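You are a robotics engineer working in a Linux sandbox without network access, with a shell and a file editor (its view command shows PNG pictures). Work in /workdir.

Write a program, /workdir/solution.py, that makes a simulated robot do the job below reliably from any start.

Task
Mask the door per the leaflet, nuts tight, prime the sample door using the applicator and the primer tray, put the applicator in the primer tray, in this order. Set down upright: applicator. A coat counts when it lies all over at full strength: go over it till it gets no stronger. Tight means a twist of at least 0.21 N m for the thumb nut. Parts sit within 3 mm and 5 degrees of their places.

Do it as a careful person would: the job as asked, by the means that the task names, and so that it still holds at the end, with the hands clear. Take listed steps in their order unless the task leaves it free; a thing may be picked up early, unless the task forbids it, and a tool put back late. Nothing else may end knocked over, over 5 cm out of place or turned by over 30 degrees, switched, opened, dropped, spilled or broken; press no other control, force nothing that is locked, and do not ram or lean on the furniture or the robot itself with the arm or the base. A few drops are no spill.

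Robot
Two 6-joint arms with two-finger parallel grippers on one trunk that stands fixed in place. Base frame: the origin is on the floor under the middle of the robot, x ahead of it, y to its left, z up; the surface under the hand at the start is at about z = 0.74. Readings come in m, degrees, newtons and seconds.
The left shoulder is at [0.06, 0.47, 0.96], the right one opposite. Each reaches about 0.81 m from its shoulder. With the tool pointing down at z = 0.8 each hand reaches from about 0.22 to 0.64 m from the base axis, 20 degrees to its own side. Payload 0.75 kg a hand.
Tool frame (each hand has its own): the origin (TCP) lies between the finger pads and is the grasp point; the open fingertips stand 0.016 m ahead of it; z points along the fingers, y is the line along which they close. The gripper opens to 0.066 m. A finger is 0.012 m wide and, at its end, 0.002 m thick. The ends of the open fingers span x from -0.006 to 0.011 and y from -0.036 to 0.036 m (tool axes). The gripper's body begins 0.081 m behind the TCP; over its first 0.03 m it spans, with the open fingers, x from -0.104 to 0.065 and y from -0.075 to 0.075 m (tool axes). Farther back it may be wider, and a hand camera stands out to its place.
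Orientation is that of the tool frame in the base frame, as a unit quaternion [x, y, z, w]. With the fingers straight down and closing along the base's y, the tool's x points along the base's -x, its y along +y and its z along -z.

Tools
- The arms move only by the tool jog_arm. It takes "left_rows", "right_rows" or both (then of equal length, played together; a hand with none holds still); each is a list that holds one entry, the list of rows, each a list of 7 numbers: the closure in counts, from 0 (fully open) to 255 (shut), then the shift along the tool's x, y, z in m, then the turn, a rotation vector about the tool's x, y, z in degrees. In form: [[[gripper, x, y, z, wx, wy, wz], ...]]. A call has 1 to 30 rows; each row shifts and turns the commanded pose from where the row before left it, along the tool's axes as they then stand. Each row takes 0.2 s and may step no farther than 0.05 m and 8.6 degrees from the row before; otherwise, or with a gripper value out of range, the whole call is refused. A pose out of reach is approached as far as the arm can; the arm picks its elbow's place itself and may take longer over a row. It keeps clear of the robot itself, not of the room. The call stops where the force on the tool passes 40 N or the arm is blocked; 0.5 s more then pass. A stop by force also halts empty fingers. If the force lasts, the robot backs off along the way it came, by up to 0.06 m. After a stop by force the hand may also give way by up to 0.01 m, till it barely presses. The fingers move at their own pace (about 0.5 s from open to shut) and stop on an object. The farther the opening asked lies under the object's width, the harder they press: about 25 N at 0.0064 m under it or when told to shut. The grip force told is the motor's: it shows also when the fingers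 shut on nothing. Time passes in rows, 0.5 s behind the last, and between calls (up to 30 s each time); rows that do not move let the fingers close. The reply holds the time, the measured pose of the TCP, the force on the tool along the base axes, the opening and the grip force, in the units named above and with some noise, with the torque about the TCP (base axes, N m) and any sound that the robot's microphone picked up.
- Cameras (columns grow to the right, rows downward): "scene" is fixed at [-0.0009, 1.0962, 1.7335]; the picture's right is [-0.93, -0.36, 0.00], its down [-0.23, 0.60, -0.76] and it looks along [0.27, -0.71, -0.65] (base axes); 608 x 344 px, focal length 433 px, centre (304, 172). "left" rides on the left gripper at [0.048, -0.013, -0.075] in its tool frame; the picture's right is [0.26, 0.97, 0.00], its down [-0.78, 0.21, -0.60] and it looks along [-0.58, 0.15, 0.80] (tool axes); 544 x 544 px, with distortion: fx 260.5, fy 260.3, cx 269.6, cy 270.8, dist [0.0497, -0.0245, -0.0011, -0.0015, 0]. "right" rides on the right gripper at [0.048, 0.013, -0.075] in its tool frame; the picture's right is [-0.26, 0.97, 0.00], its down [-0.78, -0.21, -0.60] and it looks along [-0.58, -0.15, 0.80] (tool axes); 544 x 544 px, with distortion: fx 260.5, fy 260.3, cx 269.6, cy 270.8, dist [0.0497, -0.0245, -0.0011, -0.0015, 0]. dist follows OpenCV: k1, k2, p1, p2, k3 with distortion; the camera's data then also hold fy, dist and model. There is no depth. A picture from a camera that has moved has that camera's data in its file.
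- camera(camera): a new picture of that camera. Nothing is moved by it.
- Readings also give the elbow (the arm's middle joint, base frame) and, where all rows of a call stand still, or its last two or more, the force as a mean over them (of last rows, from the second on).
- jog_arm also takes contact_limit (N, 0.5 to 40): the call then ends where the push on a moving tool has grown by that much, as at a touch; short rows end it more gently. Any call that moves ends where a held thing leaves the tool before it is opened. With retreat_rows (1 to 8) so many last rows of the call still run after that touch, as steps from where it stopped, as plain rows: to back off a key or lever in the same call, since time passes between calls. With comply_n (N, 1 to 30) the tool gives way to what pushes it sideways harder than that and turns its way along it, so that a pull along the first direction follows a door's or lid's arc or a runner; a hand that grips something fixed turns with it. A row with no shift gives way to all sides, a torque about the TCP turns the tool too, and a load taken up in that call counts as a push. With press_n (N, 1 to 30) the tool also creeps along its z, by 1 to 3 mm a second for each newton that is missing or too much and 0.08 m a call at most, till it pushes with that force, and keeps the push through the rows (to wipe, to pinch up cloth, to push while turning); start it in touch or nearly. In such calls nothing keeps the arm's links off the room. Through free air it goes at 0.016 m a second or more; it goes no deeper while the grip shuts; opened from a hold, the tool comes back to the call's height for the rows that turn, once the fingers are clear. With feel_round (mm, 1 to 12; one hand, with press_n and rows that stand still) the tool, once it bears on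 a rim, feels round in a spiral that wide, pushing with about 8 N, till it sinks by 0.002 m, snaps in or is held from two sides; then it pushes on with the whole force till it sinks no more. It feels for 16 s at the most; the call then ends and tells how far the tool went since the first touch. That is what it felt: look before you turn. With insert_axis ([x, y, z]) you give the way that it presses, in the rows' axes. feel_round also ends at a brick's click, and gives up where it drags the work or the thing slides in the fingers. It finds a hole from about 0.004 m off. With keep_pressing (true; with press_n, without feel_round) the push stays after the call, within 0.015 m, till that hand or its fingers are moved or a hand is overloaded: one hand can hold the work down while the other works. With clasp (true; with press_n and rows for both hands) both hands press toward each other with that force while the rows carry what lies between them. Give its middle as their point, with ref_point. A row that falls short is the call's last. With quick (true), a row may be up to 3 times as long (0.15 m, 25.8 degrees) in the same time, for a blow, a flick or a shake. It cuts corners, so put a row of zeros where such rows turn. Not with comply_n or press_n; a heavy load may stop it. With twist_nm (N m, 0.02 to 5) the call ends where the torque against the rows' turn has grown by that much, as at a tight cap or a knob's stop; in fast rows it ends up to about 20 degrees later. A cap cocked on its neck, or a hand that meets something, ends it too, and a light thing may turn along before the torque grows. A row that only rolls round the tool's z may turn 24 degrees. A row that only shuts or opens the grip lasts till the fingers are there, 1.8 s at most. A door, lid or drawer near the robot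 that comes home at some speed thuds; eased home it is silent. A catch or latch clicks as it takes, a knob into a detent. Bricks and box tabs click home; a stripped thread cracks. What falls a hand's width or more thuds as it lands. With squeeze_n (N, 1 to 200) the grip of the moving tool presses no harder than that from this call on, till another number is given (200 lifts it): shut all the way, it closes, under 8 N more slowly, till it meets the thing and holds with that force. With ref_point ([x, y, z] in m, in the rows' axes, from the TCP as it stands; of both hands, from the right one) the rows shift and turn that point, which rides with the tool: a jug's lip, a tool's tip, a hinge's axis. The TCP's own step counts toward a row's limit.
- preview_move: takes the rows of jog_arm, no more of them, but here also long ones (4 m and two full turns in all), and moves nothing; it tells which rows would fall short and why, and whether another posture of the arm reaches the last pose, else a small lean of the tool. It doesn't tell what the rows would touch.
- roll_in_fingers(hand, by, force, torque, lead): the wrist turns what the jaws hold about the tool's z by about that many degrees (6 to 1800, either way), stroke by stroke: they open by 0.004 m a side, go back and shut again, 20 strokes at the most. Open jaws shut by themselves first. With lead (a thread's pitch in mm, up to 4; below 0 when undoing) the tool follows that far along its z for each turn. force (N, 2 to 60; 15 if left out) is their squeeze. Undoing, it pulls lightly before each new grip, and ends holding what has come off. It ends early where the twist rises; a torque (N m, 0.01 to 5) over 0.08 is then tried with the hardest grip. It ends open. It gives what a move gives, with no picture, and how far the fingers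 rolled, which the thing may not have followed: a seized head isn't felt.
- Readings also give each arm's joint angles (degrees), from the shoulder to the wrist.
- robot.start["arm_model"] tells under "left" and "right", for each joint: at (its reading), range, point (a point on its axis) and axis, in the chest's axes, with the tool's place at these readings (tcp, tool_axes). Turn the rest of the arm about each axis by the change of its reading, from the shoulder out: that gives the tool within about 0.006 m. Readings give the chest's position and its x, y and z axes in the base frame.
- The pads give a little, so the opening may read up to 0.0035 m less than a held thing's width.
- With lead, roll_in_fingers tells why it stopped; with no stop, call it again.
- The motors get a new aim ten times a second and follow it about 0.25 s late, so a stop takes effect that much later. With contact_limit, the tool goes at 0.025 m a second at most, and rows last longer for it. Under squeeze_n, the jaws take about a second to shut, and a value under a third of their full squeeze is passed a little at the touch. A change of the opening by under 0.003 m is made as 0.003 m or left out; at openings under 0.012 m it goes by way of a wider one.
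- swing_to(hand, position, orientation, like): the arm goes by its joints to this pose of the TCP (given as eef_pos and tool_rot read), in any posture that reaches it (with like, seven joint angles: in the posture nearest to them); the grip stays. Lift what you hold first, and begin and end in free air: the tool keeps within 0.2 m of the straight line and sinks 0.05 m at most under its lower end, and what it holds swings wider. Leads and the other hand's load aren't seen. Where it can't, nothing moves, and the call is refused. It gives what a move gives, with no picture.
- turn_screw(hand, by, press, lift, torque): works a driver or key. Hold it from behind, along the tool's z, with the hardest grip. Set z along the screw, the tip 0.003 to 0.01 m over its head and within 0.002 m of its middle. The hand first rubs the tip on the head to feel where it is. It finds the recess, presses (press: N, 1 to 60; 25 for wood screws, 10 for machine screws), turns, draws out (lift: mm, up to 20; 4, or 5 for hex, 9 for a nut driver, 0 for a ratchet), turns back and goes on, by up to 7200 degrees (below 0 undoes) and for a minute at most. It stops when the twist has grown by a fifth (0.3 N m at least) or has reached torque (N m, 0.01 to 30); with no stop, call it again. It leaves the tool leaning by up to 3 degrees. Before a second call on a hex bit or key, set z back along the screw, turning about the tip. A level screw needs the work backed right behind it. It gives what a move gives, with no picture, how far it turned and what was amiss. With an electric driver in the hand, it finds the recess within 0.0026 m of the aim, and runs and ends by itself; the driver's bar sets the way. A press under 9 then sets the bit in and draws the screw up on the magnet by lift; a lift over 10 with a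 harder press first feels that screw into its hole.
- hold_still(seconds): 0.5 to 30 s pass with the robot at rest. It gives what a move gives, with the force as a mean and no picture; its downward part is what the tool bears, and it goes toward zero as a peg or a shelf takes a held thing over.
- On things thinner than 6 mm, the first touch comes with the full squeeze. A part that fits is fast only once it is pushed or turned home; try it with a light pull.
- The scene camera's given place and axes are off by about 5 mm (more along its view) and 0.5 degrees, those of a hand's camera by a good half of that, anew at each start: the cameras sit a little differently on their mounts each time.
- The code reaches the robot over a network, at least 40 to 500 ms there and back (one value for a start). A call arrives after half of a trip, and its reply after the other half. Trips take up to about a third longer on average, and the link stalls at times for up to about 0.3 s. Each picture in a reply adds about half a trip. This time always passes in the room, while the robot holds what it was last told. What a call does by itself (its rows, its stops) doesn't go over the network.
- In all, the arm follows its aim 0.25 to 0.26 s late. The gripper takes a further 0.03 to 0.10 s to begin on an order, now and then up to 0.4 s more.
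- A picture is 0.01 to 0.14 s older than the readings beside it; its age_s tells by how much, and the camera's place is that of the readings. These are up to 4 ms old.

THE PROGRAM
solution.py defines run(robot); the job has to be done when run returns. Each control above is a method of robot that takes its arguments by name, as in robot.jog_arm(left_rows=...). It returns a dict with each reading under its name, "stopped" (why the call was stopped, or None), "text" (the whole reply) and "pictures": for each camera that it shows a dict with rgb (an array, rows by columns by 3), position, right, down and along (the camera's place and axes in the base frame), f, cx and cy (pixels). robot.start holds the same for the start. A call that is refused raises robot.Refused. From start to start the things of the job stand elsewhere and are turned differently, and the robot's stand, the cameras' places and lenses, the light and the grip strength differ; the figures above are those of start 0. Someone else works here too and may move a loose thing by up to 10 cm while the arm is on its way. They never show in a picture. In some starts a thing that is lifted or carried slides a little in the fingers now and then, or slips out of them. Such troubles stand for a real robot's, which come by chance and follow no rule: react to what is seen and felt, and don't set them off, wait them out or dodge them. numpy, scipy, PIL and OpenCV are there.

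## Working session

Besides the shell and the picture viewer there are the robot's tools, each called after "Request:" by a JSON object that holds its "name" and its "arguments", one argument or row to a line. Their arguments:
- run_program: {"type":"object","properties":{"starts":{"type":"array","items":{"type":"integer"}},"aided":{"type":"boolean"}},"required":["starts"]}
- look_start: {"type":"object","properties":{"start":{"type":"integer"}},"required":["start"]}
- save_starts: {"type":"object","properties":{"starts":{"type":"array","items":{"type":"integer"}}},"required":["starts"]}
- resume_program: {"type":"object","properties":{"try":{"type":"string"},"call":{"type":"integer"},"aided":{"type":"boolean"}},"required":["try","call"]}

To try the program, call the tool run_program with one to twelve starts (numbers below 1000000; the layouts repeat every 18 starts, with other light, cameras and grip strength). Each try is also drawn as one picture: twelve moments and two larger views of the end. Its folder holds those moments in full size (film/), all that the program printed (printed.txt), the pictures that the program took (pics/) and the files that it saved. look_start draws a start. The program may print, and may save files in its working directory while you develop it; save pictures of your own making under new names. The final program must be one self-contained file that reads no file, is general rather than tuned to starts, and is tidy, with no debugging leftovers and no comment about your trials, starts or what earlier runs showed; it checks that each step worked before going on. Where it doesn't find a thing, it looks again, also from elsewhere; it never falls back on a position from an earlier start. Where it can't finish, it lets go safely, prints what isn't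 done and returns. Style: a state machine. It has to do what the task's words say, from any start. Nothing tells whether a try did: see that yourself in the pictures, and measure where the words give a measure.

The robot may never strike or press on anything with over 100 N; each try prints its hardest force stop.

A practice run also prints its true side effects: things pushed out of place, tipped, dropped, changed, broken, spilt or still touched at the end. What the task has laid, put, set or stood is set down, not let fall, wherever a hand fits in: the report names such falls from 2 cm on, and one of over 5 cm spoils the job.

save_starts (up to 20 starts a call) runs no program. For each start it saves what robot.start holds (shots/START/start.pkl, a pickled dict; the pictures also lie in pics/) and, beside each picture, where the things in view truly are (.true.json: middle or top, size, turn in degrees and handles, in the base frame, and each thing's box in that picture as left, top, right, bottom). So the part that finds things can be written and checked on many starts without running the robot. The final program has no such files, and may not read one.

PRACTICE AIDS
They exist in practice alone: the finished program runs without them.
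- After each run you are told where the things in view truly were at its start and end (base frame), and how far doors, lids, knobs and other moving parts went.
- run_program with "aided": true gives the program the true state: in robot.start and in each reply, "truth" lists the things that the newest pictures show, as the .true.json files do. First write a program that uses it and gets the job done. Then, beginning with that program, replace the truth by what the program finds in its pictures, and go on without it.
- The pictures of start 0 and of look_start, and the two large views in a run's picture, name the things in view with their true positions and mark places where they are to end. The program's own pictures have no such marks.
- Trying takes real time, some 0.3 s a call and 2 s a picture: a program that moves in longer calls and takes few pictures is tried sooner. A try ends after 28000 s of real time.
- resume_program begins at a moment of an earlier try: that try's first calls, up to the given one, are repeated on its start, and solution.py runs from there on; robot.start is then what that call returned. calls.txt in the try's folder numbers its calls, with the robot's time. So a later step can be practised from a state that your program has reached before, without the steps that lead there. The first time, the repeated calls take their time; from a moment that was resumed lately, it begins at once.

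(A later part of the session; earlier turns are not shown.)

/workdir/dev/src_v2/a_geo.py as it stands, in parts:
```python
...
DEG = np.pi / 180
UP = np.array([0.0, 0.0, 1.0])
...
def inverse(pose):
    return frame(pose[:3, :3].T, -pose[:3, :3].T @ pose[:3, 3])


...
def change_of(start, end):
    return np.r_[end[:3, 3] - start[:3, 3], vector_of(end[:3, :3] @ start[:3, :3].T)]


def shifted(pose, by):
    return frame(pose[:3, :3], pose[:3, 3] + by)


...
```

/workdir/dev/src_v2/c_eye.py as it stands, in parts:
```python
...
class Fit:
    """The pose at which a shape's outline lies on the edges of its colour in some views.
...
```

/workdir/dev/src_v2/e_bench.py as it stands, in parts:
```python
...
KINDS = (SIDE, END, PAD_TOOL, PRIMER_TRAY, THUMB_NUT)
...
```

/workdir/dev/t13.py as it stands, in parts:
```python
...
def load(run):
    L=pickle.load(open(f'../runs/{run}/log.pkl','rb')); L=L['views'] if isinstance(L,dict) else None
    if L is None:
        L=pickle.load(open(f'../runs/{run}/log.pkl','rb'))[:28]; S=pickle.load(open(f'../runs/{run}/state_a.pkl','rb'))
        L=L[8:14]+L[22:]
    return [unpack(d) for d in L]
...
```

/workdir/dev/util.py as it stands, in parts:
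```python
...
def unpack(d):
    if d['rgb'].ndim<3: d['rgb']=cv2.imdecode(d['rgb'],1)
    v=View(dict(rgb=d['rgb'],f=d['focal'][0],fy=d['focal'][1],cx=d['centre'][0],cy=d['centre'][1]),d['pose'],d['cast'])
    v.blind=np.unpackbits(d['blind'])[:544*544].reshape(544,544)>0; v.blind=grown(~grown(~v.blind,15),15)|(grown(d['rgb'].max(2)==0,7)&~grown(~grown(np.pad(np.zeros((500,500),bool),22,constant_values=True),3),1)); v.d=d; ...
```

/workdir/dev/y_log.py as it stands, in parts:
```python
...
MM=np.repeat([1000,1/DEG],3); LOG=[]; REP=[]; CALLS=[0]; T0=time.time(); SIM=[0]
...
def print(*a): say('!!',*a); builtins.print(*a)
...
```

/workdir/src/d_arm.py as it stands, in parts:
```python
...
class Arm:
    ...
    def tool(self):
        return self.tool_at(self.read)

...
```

```bash
cd /workdir; cat > dev/t30.py <<'E'
import re,sys,glob,numpy as np
np.set_printoptions(precision=1,suppress=True,linewidth=200)
for d in sorted(glob.glob('runs/%s_*/out.txt'%sys.argv[1])):
    print(d); cur=None; out=[]
    for l in open(d):
        if ' take ' in l:
            if cur: print('   ',cur,'|'.join(out))
            cur=l.split('take')[1].split('head')[0].strip(); out=[]
        m=re.search(r'hold \[(.*?)\] (\w+) (\d+) ([\d.]+)',l)
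        if m:
            v=np.array(m.group(1).split(),float)
            out.append(('%.0f,%.0f,%.0f'%tuple(v[:3]) if np.abs(v[:3]).max()>2.2 else '.')+('r%.0f'%v[4] if abs(v[4])>3 else '')+('' if m.group(2)=='True' else 'X')+('(%s)'%m.group(4) if float(m.group(4))<0.7 else ''))
    if cur: print('   ',cur,'|'.join(out))
E
python3 dev/t30.py 024; python3 dev/t30.py 025
```

```text
runs/024_start0/out.txt
    end shield left lean 21 .|.|.|.
    end shield right lean 14 .|.|.|.
    side shield left lean 42 .|.
    side shield right lean -42 .|.|.|.|.|.
    side shield right lean -42 .|.|.|.
    side shield left lean -28 -2,0,-0|.|.|.|.|.
    thumb nut right lean 42 .|.|.|.|.|.|.|.|.|.
    thumb nut right lean 14 .|.|.|.
    applicator right lean 42 .|.(0.65)|.(0.63)|.(0.61)|.(0.64)|.(0.65)|.(0.62)|.(0.61)|.(0.63)|.(0.66)
runs/024_start1/out.txt
    end shield left lean 0 .|.|.|.
    end shield left lean -35 .|.|.|.
    side shield left lean -7 -1,-2,0|.|.|.|.|.
    side shield left lean 0 .|.|.|.|.|.|.|.|.|.|.|.
    side shield left lean 0 .|.|.|.|0,1,-3|-0,-1,3|-0,1,-2|.|.|.
    thumb nut left lean 35 .|.|.|.
    thumb nut right lean 42 .r-4(0.63)|.r4|.|.
    applicator right lean 0 .|.
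    applicator left lean 42 .(0.65)|.|.|.(0.65)|.(0.66)|.(0.57)|.(0.66)|.
runs/024_start15/out.txt
    end shield left lean -7 .|.|.|.
    end shield right lean -7 .|.|.|.
    side shield left lean 7 .|.|.|.
    side shield left lean -14 .|.|.|.
    thumb nut right lean 42 .|.|.|.|.|.|.|.|.|.|.|.|.|.|.|.
    thumb nut left lean 28 .|.|.|.
    thumb nut right lean -21 .(0.62)|.(0.46)|.(0.65)|.(0.69)
    applicator right lean 42 .|.|.|.|.|.|.|.|.|.|.|.|.|.
runs/024_start8/out.txt
    end shield left lean 14 .|.|.|.
    end shield right lean 14 .|.|.|.
    side shield left lean 42 .|.(0.51)|.(0.49)|3,0,-3(0.48)
    side shield left lean 7 .|.(0.69)|.|.
    thumb nut right lean 49 .|.|.|.|.|.|.
    thumb nut right lean -21 .(0.62)|.(0.54)|.|.
    applicator right lean 28 .|.|.|.
    applicator left lean 42 5,-5,-1r7(0.57)|.(0.60)|.(0.57)|.(0.63)|.(0.64)|.(0.61)
    applicator right lean 28 -2,-2,0|.
runs/025_start10/out.txt
    end shield left lean 0 .|.|.|.
    end shield right lean 21 .|2,0,3|.|.
    side shield left lean 14 .|.|.|.
    side shield left lean -7 .|-0,0,5|.|.
    thumb nut left lean 21 .|.|.r-6|.
    thumb nut right lean 21 .|.|.|.
    applicator right lean -35 .|-5,0,5|.|.
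    applicator left lean 21 1,1,4|.|.|.|.|.|.|.
    applicator right lean -35 .|.
runs/025_start11/out.txt
runs/025_start12/out.txt
runs/025_start13/out.txt
    end shield left lean 0 .|.|.|.
    end shield right lean -21 .|-1,-0,4|.|.
    side shield left lean -35 .|-2,-0,3|.|.
    side shield left lean -7 .|.|.|.
    thumb nut right lean 49 .|.|.|.|.|.
    thumb nut right lean -28 .(0.61)|.(0.57)|.(0.69)|.(0.69)
    applicator right lean -28 .|.|.|.
    applicator left lean 21 .|.|.|.|.|.X(0.28)|.X(0.33)|9,-0,11(0.42)
    applicator right lean 42 .|.
runs/025_start14/out.txt
    end shield left lean -7 .|.|.|.
    end shield right lean -35 -4,1,6|.|.|.
    side shield left lean -14 .|.|.|.
    side shield left lean -7 
    side shield left lean -7 .|.|.|.
    thumb nut right lean 7 .|.
    thumb nut left lean 21 .|.|.|.
    thumb nut right lean 35 .|.|.|.
    applicator right lean -42 .(0.68)|1,1,3r3|.|3,-1,2r6
    applicator left lean 14 .|1,-0,7|.|.|.|.
    applicator right lean 49 .|.
runs/025_start2/out.txt
runs/025_start3/out.txt
    end shield left lean 7 .|.|.|.
    end shield right lean -28 .|.|.|.
    side shield left lean -42 .|.|.|.
    side shield left lean -7 .|-1,1,4|.|.
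    thumb nut right lean 0 .|.
    thumb nut left lean 35 .|.|.|.
    thumb nut right lean 28 .|.|.|.
    applicator right lean 42 .|-1,0,3r-3|.|1,0,4
    applicator left lean 35 .(0.64)|.|.|3,-0,7|.|.
    applicator right lean 49 .|2,0,5r-4
runs/025_start4/out.txt
    end shield left lean -7 .|.|.|.
    end shield right lean -28 .|-2,0,4|.|.
    side shield left lean 7 .|.(0.69)|.|.
    side shield left lean 0 .|0,0,4|.(0.68)|.
    thumb nut left lean 14 .|-0,0,3|.|.
    thumb nut right lean 28 .|.|.|.r4
    applicator right lean -42 .|.(0.69)|.(0.62)|.
    applicator left lean 14 .|.|.|.|.|1,0,4|.|.(0.68)
    applicator right lean -42 1,-0,-2|.(0.69)
runs/025_start5/out.txt
runs/025_start6/out.txt
    end shield left lean 7 .|.|.|.
    end shield right lean 7 .|.|.|.
    side shield left lean -42 .|.|.|.
    side shield left lean -21 .|-2,0,6|.|.
    thumb nut right lean 35 .|.|.|.
    thumb nut right lean 7 .|-1,-0,3|.|.
    applicator right lean 42 .|.|.|0,0,4r-4|.|1,0,5r-4|.|1,-0,4|-1,0,-4|.
runs/025_start7/out.txt
    end shield left lean 0 .|.|.|.
    end shield right lean 21 .|.|.|.
    side shield left lean 14 .|.|.|.
    side shield left lean -7 .|-1,0,4|.|.
    thumb nut right lean 49 
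    thumb nut right lean 49 .|.|.|.
    thumb nut right lean -28 .(0.50)|.X(0.46)|.(0.62)|.(0.67)
    applicator right lean 28 .|.|.|.
    applicator left lean 21 .|.(0.69)|.|.|.|.
    applicator right lean -28 .|.
runs/025_start9/out.txt
    end shield left lean 0 .|.|.|.
    end shield right lean -21 .|.|.|.
    side shield left lean 14 .|1,-0,5|.|.
    side shield left lean -7 .|-0,0,4|.|.
    thumb nut right lean 49 .|.|.|.
    thumb nut right lean 21 .|.|.|.
    applicator right lean 28 .|.|.|.
    applicator left lean 21 .|.(0.69)|.|.|.|.
    applicator right lean 28 .|1,1,4
```

```bash
cd /workdir; cat dev/t16.py dev/util.py; grep -h strokes runs/02[45]*/out.txt; grep -n -A40 "take applicator left" runs/025_start13/out.txt | cut -c1-170; grep -n -B3 -A14 "not in the fingers" runs/025_start14/out.txt runs/025_start7/out.txt | cut -c1-200
```

```text
from util import *
from e_bench import *
K={k.name:k for k in (END,SIDE,THUMB_NUT,PAD_TOOL,PRIMER_TRAY)}
def show(d,size=520,extra=True):
    v=unpack(d); it=[]
    if d['load']: it.append((apply(d['tool']@inverse(d['hold']),np.concatenate(K[d['load']].shape.solids+[h[:,0] for h in K[d['load']].shape.marks])),(255,255,0)))
    it.append((np.concatenate([prism_edges(circle(.008,x,y,8),.03,STUD_TOP if y==0 else PIN_TOP,False)[:,0] for x in(-POST_X,POST_X) for y in(-PIN_Y,0,PIN_Y)]),(0,0,255)))
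    im=v.rgb[:,:,::-1].copy()
    for P,col in it:
        px,dep=v.project(P)
        for p in px[(dep>.01)&(np.abs(px).max(1)<2000)]: cv2.circle(im,(int(p[0]*4),int(p[1]*4)),3,col,-1,cv2.LINE_AA,2)
    im=cv2.resize(im[::-1,::-1],(size,size),interpolation=cv2.INTER_AREA); cv2.putText(im,str(d['n']),(5,18),0,.6,(0,255,255)); return im
if __name__=='__main__':
    ims=[]
    for s in sys.argv[1:]:
        run,*ns=s.split(':'); L=pickle.load(open(glob.glob(f'../runs/{run}*/log.pkl')[0],'rb'))
        if not ns: print([(d['n'],d['load']) for d in L[28:]]); continue
        ims+=[show(d) for d in L if str(d['n']) in ns]
    if ims: grid(ims,3)
import sys,glob,pickle,time; sys.path.insert(0,'/workdir/src')
from d_arm import *
np.set_printoptions(precision=3,suppress=True,linewidth=170)
def mkview(rgb,pose,cast,tool=None,width=.066,name='left'):
    v=View(dict(rgb=rgb,f=260.5,fy=260.3,cx=269.6,cy=270.8),pose,cast)
    if tool is not None: v.blind|=grown(v.cover([apply(tool,s) for s in finger_solids(width)]),9)
    return v
def crop(v,centre,half,size=400,items=(),gamma=.7,label=''):
    c,d=v.project(np.array(centre)); h=half/d*v.focal[0]; k=size/(2*h)
    A=np.array([[-k,0,size/2+k*c[0]],[0,-k,size/2+k*c[1]]])
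    im=cv2.warpAffine(v.rgb,A,(size,size),flags=cv2.INTER_CUBIC); im=(255*(im/255.)**gamma).astype(np.uint8)[:,:,::-1].copy()
    for P,col in items:
        px=v.project(P)[0] if P.shape[1]==3 else P
        for p in px@A[:,:2].T+A[:,2]:
            if np.abs(p).max()<5000: cv2.circle(im,(int(p[0]*4),int(p[1]*4)),4,col,-1,cv2.LINE_AA,2)
    cv2.putText(im,label,(3,14),0,.45,(0,0,255)); return im
def grid(ps,cols,out='/workdir/view/a.png'):
    ps=list(ps)
    while len(ps)%cols: ps.append(np.full_like(ps[0],255))
    cv2.imwrite(out,np.vstack([np.hstack(ps[i:i+cols]) for i in range(0,len(ps),cols)]))
def unpack(d):
    if d['rgb'].ndim<3: d['rgb']=cv2.imdecode(d['rgb'],1)
    v=View(dict(rgb=d['rgb'],f=d['focal'][0],fy=d['focal'][1],cx=d['centre'][0],cy=d['centre'][1]),d['pose'],d['cast'])
    v.blind=np.unpackbits(d['blind'])[:544*544].reshape(544,544)>0; v.blind=grown(~grown(~v.blind,15),15)|(grown(d['rgb'].max(2)==0,7)&~grown(~grown(np.pad(np.zeros((500,500),bool),22,constant_values=True),3),1)); v.d=d; return v
 286   strokes right 42 65 15
 446   strokes right 0 159 -51
 286   strokes left 0 75 -135
 369   strokes left 0 60 -150
 268   strokes left 7 44 -126
 348   strokes left 0 45 -165
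 205   strokes left 42 -14 -64
 358   strokes left 0 51 -159
 202   strokes left 28 22 -98
 328   strokes left 0 51 -159
 207   strokes left 35 26 -104
 356   strokes left 0 50 -160
 247   strokes left 21 40 -110
 389   strokes left 0 54 -156
 222   strokes left 42 5 -75
 337   strokes left 0 56 -154
 198   strokes left 14 41 -109
 278   strokes left 0 55 -155
 191   strokes right 42 87 -3
 375   strokes left 0 45 -165
 221   strokes left 28 21 -99
 302   strokes left 0 50 -160
 199   strokes left 35 22 -98
 277   strokes left 0 51 -159
158: 444 take applicator left lean 21 head 0 at [-17.48 -35.19  23.69] -90
159- 447   check applicator [-0.23 -0.35  0.85 -0.08  0.68 -0.14] 46 0.84 0.92
160- 449   check applicator [ 0.03 -0.06  0.11 -0.03 -0.17 -0.11] 40 0.77 0.95
161- 453   hold [-1.23  0.03  0.14  0.22 -0.62  0.19] True 44 0.80 -1.00 w 0.023 at [-18.69 -34.71  51.96]
162- 453   miss [-0.03 -0.15 -0.93  0.2   0.78  0.02] grip 28.1
163- 456   hold [ 0.03 -0.03 -0.03 -0.01  0.06 -0.05] True 43 0.74 -1.00 w 0.023 at [-1.49 -0.77 45.66]
164- 463   hold [ 0.49 -0.27 -0.28  0.42  0.9  -0.14] True 44 0.80 -1.00 w 0.023 at [-1.64  0.82 55.12]
165- 468   coat
166- [[0.08 0.05 0.06 0.07 0.09]
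167- [0.   0.   0.   0.   0.  ]
168- [0.   0.   0.   0.   0.  ]
169- [0.   0.   0.   0.   0.02]]
170- 468 == WIPE real 1342 cpu 103 sim 1365
171- 471   hold [-0.05 -0.    0.05  0.06  0.01  0.02] True 45 0.80 -1.00 w 0.023 at [ 1.71 -0.53 44.45]
172- 478   hold [ 0.34 -0.14 -0.15  0.16  0.54 -0.13] True 45 0.85 -1.00 w 0.023 at [-2.96  4.17 56.8 ]
173- 483   coat
174- [[0.08 0.07 0.07 0.07 0.08]
175- [0.03 0.   0.   0.   0.05]
176- [0.03 0.   0.   0.   0.05]
177- [0.02 0.03 0.01 0.02 0.07]]
178- 483 == STOW real 1377 cpu 104 sim 1412
179- 486   hold [0. 0. 0. 0. 0. 0.] False 17 0.28 -1.00 w 0.023 at [-15.04 -38.93  45.82]
180- 486 set_down [-18. -38.  24.] -90
181- 487 !! stow: the applicator has met something on its way down
182- 487 == RECOVER real 1385 cpu 106 sim 1423
183- 489   hold [0. 0. 0. 0. 0. 0.] False 19 0.33 -1.00 w 0.023 at [-11.58 -45.21  72.18]
184- 493   hold [ 8.66 -0.07 10.75 -0.81  2.09  0.01] True 25 0.42 -1.00 w 0.023 at [-3.25 33.66 30.5 ]
185- 493 set_down [-2.02 35.68 24.  ] 30
186- 494   release at [-0.1  31.54 29.24]
187- 497   check applicator [ 1.57  1.21 -0.78  0.02 -0.03 -0.62] 55 0.95 1.00
188- 497 == SURVEY real 1403 cpu 107 sim 1448
189- 518   check applicator [-0.56  0.13  1.16  0.15  0.14 -0.03] 125 0.91 0.93
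190- 518   check primer tray [-0.36  0.69 -0.08 -0.35  1.13 -0.69] 410 0.64 1.00
191- 518 stock missing [] appli 0 32 24 29 | prime -38 -440 0 104
192- 518 == STOW real 1427 cpu 108 sim 1482
193- 518 take applicator right lean 42 head 0 at [ 0.92 32.88 24.37] 29
194- 520   check applicator [ 0.35 -0.01 -0.16  0.15 -0.1   0.07] 52 0.90 0.99
195- 522   check applicator [-0.6  -0.08  0.28  0.06  0.15  0.15] 59 0.83 0.96
196- 528   hold [-1.06  0.31 -0.16  0.67 -0.32  0.07] True 53 0.83 -1.00 w 0.023 at [ 0.78 31.87 51.97]
197- 528   miss [-0.46 -0.02  1.04  0.82  0.3   0.23] grip 27.5
198- 532   hold [ 0.62  0.13 -0.77 -0.53  0.7   0.11] True 48 0.92 -1.00 w 0.023 at [ -38.91 -441.94   39.33]
```

```bash
cd /workdir; cp -r src dev/src_v3; cat > dev/t31.py <<'E'
from util import *
from e_bench import *
K={k.name:k for k in KINDS}; MM=np.repeat([1000,1/DEG],3)
np.set_printoptions(precision=1)
def fits(d,extra=0):
    v=unpack(d); tool=d['tool']; kind=K[d['load']]; guess=shifted(tool@inverse(d['hold']),extra*UP)
    spread=[0.004, 0.001, 0.004, 1 * DEG, 4 * DEG, 1 * DEG]
    return guess,[Fit(kind.shape,shifted(guess,-s*UP),[v],spread,(16,8,4,3),tool[:3,:3]) for s in (0,.006,.012,.018)]
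for run in sys.argv[1:]:
  for f in sorted(glob.glob(f'../runs/{run}*/log.pkl')):
    L=pickle.load(open(f,'rb')); print(f)
    for d in L:
        if d['load']:
            g,F=fits(d)
            b=int(np.argmax([x.count for x in F]))
            if F[0].share<.7 or F[b].count>F[0].count+3:
                print('  ',d['n'],d['load'][:5],' | '.join('%d %.2f %s'%(x.count,x.share,(change_of(g,x.pose)*MM)[[0,1,2]]) for x in F))
E
cd dev; time python3 t31.py 025_start13 025_start7 024_start8 024_start15
```

```text
../runs/025_start13/log.pkl
   191 thumb 14 0.61 [-0.4  0.  -0.6] | 14 0.61 [-0.3  0.1 -0.7] | 14 0.61 [-0.1  0.1 -1. ] | 14 0.61 [-0.   0.1 -1.2]
   195 thumb 14 0.61 [ 0.1  0.4 -0.4] | 14 0.61 [ 0.1  0.3 -0.5] | 14 0.61 [ 0.1  0.2 -0.6] | 13 0.54 [ 0.1  0.1 -0.8]
   201 thumb 18 0.69 [-0.1  0.2 -0.4] | 18 0.69 [-0.1  0.1 -0.6] | 18 0.67 [-0.   0.  -0.8] | 15 0.62 [ 0.  -0.2 -0.9]
   203 thumb 18 0.69 [-0.   0.1  0.1] | 18 0.69 [-0.   0.1 -0.1] | 18 0.69 [-0.   0.  -0.2] | 18 0.69 [ 0.   0.  -0.3]
   468 appli 32 0.59 [ 0.1  0.1 -0. ] | 33 0.61 [ 0.1  0.  -0. ] | 33 0.61 [ 0.1  0.  -0. ] | 15 0.23 [ -1.3  -0.2 -15.8]
   483 appli 16 0.27 [ 1.6  0.8 -4.1] | 38 0.59 [  0.2  -3.9 -18.9] | 37 0.58 [  0.3  -3.7 -19. ] | 38 0.59 [  0.2  -3.8 -19.1]
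   486 appli 16 0.26 [ 1.4  1.2 -4.4] | 42 0.66 [  0.3  -2.8 -18.9] | 41 0.64 [  0.3  -2.7 -18.9] | 42 0.65 [  0.3  -2.6 -19. ]
   489 appli 21 0.34 [ 0.8  4.7 -8.3] | 43 0.72 [ -0.1   1.7 -18.1] | 44 0.73 [ -0.1   1.6 -18. ] | 44 0.73 [ -0.1   1.6 -18.1]
   493 appli 23 0.39 [ -3.1  -1.7 -13.1] | 60 0.98 [ -1.7  -1.8 -18.3] | 60 1.00 [ -1.7  -1.8 -18.3] | 60 1.00 [ -1.7  -1.9 -18.3]
../runs/025_start7/log.pkl
   207 thumb 12 0.50 [-0.2 -0.2 -0.1] | 13 0.54 [-0.2 -0.2 -0.2] | 13 0.54 [-0.3 -0.2 -0.4] | 14 0.58 [-0.4 -0.2 -0.8]
   210 thumb 12 0.50 [ 0.2  0.3 -0.6] | 12 0.50 [ 0.2  0.3 -0.8] | 12 0.50 [ 0.2  0.2 -0.9] | 12 0.50 [ 0.1  0.2 -1.1]
   215 thumb 15 0.62 [ 0.3  0.3 -0.6] | 15 0.62 [ 0.2  0.4 -0.8] | 15 0.62 [ 0.1  0.3 -1.3] | 15 0.62 [ 0.1  0.4 -1.5]
   217 thumb 15 0.62 [ 0.  -0.1 -0. ] | 15 0.62 [ 0.  -0.1 -0.2] | 15 0.62 [-0.1 -0.1 -0.5] | 15 0.62 [-0.1 -0.1 -0.8]
   410 appli 36 0.69 [0.1 0.2 0.1] | 36 0.69 [0.1 0.2 0.1] | 36 0.69 [0.1 0.2 0.1] | 14 0.21 [ -0.9  -0.  -17.1]
   453 appli 18 0.58 [-0.1  0.1 -0.2] | 18 0.58 [-0.1  0.1 -0.2] | 18 0.58 [-0.1  0.1 -0.2] | 18 0.58 [-0.   0.1 -0.2]
../runs/024_start8/log.pkl
   123 side  46 0.51 [-0.  -0.   0.3] | 46 0.51 [-0.  -0.   0.1] | 28 0.27 [-1.2  0.  -9.5] | 30 0.27 [ -1.8   0.  -14.3]
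   125 side  49 0.49 [ 0.1 -1.3  0.1] | 49 0.49 [ 0.1 -1.2  0. ] | 34 0.29 [ -1.2   0.1 -10.9] | 34 0.30 [ -1.3  -0.1 -11.5]
   127 side  44 0.45 [0.1 4.  0.2] | 44 0.45 [0.1 4.  0.1] | 32 0.28 [ -1.4   0.1 -12. ] | 35 0.29 [ -1.5  -0.1 -12.7]
   141 side  45 0.68 [0.2 0.  0.4] | 45 0.68 [0.2 0.  0.4] | 45 0.68 [0.2 0.  0.4] | 10 0.13 [  0.8  -1.  -13.7]
   192 thumb 17 0.65 [ 0.5  0.4 -0.1] | 17 0.65 [ 0.5  0.4 -0.2] | 17 0.65 [ 0.5  0.4 -0.3] | 17 0.65 [ 0.5  0.4 -0.4]
   196 thumb 14 0.54 [-0.1 -0.1 -0. ] | 14 0.54 [-0.1 -0.1 -0.1] | 14 0.54 [-0.1 -0.1 -0.2] | 14 0.54 [-0.1 -0.1 -0.2]
   457 appli 45 0.58 [-4.6  3.8 -3.1] | 44 0.56 [-4.6  3.8 -3.1] | 45 0.57 [-4.6  3.7 -3.1] | 0 0.00 [  0.   0. -18.]
   460 appli 45 0.59 [-0.1  0.1  0.1] | 45 0.59 [-0.1  0.1  0.1] | 45 0.59 [-0.1  0.1  0.1] | 17 0.23 [-1.  -3.4 -7. ]
   467 appli 44 0.59 [0.  0.1 1. ] | 44 0.59 [0.  0.1 1. ] | 16 0.21 [-1.  -1.5 -5.6] | 15 0.19 [-1.2 -2.9 -7.5]
   468 appli 45 0.62 [-0.  -0.2 -0.2] | 45 0.62 [-0.  -0.2 -0.2] | 20 0.26 [-0.4  2.5 -2.5] | 18 0.23 [-1.   2.1 -6.8]
   470 appli 48 0.63 [ 0.2  0.5 -0. ] | 36 0.49 [ 0.2 -0.4  0.2] | 46 0.63 [0.2 0.4 0.3] | 18 0.23 [-0.9  2.5 -6. ]
   472 appli 50 0.65 [0.2 0.  0.1] | 50 0.65 [0.2 0.  0.1] | 20 0.26 [-0.5  3.9 -4.3] | 17 0.22 [-1.   4.  -7.2]
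   475 appli 46 0.61 [ 0.2 -0.  -0.2] | 46 0.61 [ 0.2 -0.  -0.2] | 18 0.23 [-0.5 -2.8 -4.4] | 17 0.22 [-1.  -3.3 -8.2]
   482 appli 34 0.49 [0.1 0.3 2.1] | 38 0.54 [0.  0.1 1.8] | 16 0.21 [-1.1 -1.2 -5.9] | 17 0.21 [-1.6 -4.3 -8.9]
   483 appli 44 0.61 [-0.  -0.1  0. ] | 45 0.62 [-0.  -0.1 -0. ] | 16 0.21 [-1.  -1.1 -6.5] | 16 0.20 [-1.4 -2.3 -8.8]
   485 appli 41 0.59 [ 0.3 -0.3  0.2] | 50 0.69 [ 0.4 -0.5  0.8] | 18 0.24 [-0.9  2.2 -5.3] | 17 0.22 [-1.4  2.3 -7.9]
   487 appli 50 0.65 [ 0.3 -0.3  0. ] | 49 0.64 [ 0.3 -0.2  0. ] | 20 0.26 [-0.8  3.4 -4.8] | 19 0.25 [-1.3  2.5 -7.5]
   490 appli 43 0.61 [ 0.2 -0.5  0. ] | 43 0.61 [ 0.2 -0.5 -0. ] | 18 0.24 [-0.6 -2.7 -4.4] | 16 0.21 [-1.2 -3.1 -8.6]
../runs/024_start15/log.pkl
   255 thumb 16 0.62 [-0.3  0.6  0.5] | 16 0.62 [-0.3  0.6  0.4] | 16 0.62 [-0.3  0.6  0.3] | 16 0.62 [-0.3  0.5  0.1]
   259 thumb 12 0.46 [ 0.1 -0.6 -0.3] | 12 0.46 [ 0.1 -0.6 -0.4] | 12 0.46 [ 0.1 -0.6 -0.4] | 13 0.50 [ 0.1 -0.6 -0.5]
   262 thumb 17 0.65 [0.  0.1 0.1] | 17 0.65 [ 0.   0.1 -0. ] | 18 0.69 [ 0.   0.1 -0.1] | 18 0.69 [ 0.   0.1 -0.2]
   264 thumb 17 0.65 [ 0. -0. -0.] | 18 0.69 [ 0.  -0.  -0.1] | 18 0.69 [ 0.  -0.  -0.2] | 18 0.69 [ 0.  -0.  -0.3]
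   501 appli 38 0.68 [ 0.1  0.1 -0. ] | 38 0.68 [ 0.1  0.1 -0. ] | 40 0.75 [ 0.1  0.2 -0. ] | 14 0.19 [-0.6  3.6 -8.8]
   504 appli 41 0.67 [ 0.  -0.1  0.1] | 41 0.67 [ 0.  -0.2 -0.1] | 24 0.39 [-0.1  0.1  0.1] | 11 0.17 [ -2.4  -4.  -12.6]
real	0m57.071s
user	0m56.345s
sys	0m2.226s
```

```bash
cd /workdir; grep -n -B8 -A14 "!!.*\(fingers\|mount\)" runs/025_start14/out.txt runs/025_start7/out.txt | cut -c1-220; sed -n 136,146p runs/025_start14/calls.txt | cut -c1-250
```

```text
runs/025_start14/out.txt-36- 130   hold [-0.11 -0.11 -0.17  0.47  0.31 -0.02] True 67 0.97 -1.00 w 0.013 at [82.67 -0.25 30.8 ]
runs/025_start14/out.txt-37- 130   release at [82.67 -0.25 30.8 ]
runs/025_start14/out.txt-38- 134   sits True [ 0.68 -0.59  0.65  0.57 -0.59  0.8   0.46 -0.59  0.95] 138 0.90 -1.00
runs/025_start14/out.txt-39- 134 == MOUNT real 559 cpu 67 sim 347
runs/025_start14/out.txt-40- 134 take side shield left lean -7 head 0 at [-21.14 278.74  -1.39] 2
runs/025_start14/out.txt-41- 136   check side shield [-0.35  0.15  0.95 -0.6   0.41 -0.26] 175 0.98 1.00
runs/025_start14/out.txt-42- 138   check side shield [-0.44 -0.31  0.62 -0.82 -0.    0.01] 119 0.98 1.00
runs/025_start14/out.txt-43- 141 STOP stopped in row 5 (left hand): the held thing left the tool; the commanded pose is now the measured one [[0.4, -1.0, -0.8]]
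runs/025_start14/out.txt:44: 141 !! mount: the left arm was stopped: stopped in row 5 (left hand): the held thing left the tool; the commanded pose is now the measured one
runs/025_start14/out.txt-45- 141 == RECOVER real 569 cpu 67 sim 365
runs/025_start14/out.txt-46- 143 == SURVEY real 572 cpu 68 sim 371
runs/025_start14/out.txt-47- 164   check side shield [-1.22  1.92 -1.4   1.12 -0.17  0.2 ] 645 0.90 1.00
runs/025_start14/out.txt-48- 164   check applicator [ 0.15  0.11 -0.86 -0.09  0.29  0.25] 75 1.00 1.00
runs/025_start14/out.txt-49- 164   check primer tray [-0.25  0.21  0.26  0.18  0.03  0.11] 768 0.77 1.00
runs/025_start14/out.txt-50- 164   check thumb nut [-0.54 -0.17  0.75 -0.08  0.07  0.  ] 124 0.95 1.00
runs/025_start14/out.txt-51- 164   check thumb nut [-0.48  0.21  0.94  0.01  0.11  0.  ] 38 0.88 1.00
runs/025_start14/out.txt-52- 164 stock missing [] side  -23 280 -1 1 | appli -136 -291 0 92 | prime 179 -401 0 101 | thumb 21 -399 0 0 | thumb 26 -489 0 0
runs/025_start14/out.txt-53- 164 == MOUNT real 598 cpu 69 sim 402
runs/025_start14/out.txt-54- 164 take side shield left lean -7 head 0 at [-23.16 280.5   -1.22] 2
runs/025_start14/out.txt-55- 167   check side shield [-0.41 -0.34  0.93 -0.5   0.2   0.05] 176 0.99 1.00
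runs/025_start14/out.txt-56- 169   check side shield [-0.09 -0.08  0.21 -0.66  0.05  0.01] 110 0.95 1.00
runs/025_start14/out.txt-57- 172   hold [-0.07  1.14 -0.45  0.03 -0.2   0.19] True 59 0.97 -1.00 w 0.013 at [-22.71 281.17  29.06]
runs/025_start14/out.txt-58- 172   miss [-0.97 -0.94  1.16  0.75  0.2  -0.13] grip 32.5
--
runs/025_start7/out.txt-44- 138   hold [-0.53  0.08  3.63 -0.26  0.32 -0.05] True 65 0.93 -1.00 w 0.013 at [-84.31   1.14  49.91]
runs/025_start7/out.txt-45- 141   hold [-0.01  0.   -0.12  0.08  0.05 -0.04] True 67 0.96 -1.00 w 0.013 at [-83.59   0.3   41.76]
runs/025_start7/out.txt-46- 143   hold [ 0.09  0.15 -0.13 -0.39  0.21  0.21] True 66 0.96 -1.00 w 0.013 at [-83.67  -0.47  30.78]
runs/025_start7/out.txt-47- 143   release at [-83.67  -0.47  30.78]
runs/025_start7/out.txt-48- 147   sits True [-0.49 -0.41  2.    0.01 -0.41  1.57  0.52 -0.41  1.15] 169 0.93 -1.00
runs/025_start7/out.txt-49- 147 == MOUNT real 594 cpu 69 sim 365
runs/025_start7/out.txt-50- 147 take thumb nut right lean 49 head 0 at [ -73.34 -382.92    0.82] 120
runs/025_start7/out.txt-51- 151   check thumb nut GONE 0 0.00 0.01
runs/025_start7/out.txt:52: 151 !! mount: the thumb nut is not where it was
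runs/025_start7/out.txt-53- 151 == RECOVER real 609 cpu 74 sim 384
runs/025_start7/out.txt-54- 153 == SURVEY real 612 cpu 74 sim 390
runs/025_start7/out.txt-55- 174   check applicator [ 0.01  0.2  -0.74 -0.13  0.11 -0.09] 313 0.98 1.00
runs/025_start7/out.txt-56- 174   check primer tray [-0.41 -0.33  0.2  -0.58  0.31 -0.23] 700 0.74 0.97
runs/025_start7/out.txt-57- 174   check thumb nut GONE 0 0.00 0.04
runs/025_start7/out.txt-58- 174   check thumb nut [ 0.03 -0.16 -0.14 -0.06  0.12 -0.  ] 122 0.91 1.00
runs/025_start7/out.txt-59- 174 stock missing [] appli 7 -264 0 173 | prime 106 -394 0 64 | thumb -132 -354 0 0 | thumb -42 -466 1 0
runs/025_start7/out.txt-60- 174 == MOUNT real 636 cpu 77 sim 417
runs/025_start7/out.txt-61- 174 take thumb nut right lean 49 head 0 at [ -42.82 -466.92    1.15] -80
runs/025_start7/out.txt-62- 178   check thumb nut [ 0.23 -0.86  0.17  0.03 -0.08  0.  ] 48 0.98 1.00
runs/025_start7/out.txt-63- 180   check thumb nut [-0.21  0.81  0.35 -0.14 -0.04  0.  ] 38 0.75 1.00
runs/025_start7/out.txt-64- 183   hold [ 0.26 -0.62  0.28 -0.18  0.61  0.07] True 35 0.95 -1.00 w 0.027 at [ -42.62 -466.77   31.13]
runs/025_start7/out.txt-65- 183   miss [ 0.36  0.18  1.01 -0.36 -0.35 -0.33] grip 33.4
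runs/025_start7/out.txt-66- 187   hold [ 1.53 -0.1   1.62  0.08 -1.29 -0.21] True 33 0.89 -1.00 w 0.026 at [108.32  -0.42  49.96]
136 354.4 s camera
137 358.9 s jog_arm
138 359.2 s camera
139 361.6 s jog_arm
140 363.1 s jog_arm
141 365.3 s jog_arm
142 366.8 s jog_arm
143 371.0 s jog_arm
144 374.7 s jog_arm
145 374.9 s camera
146 377.0 s jog_arm
```

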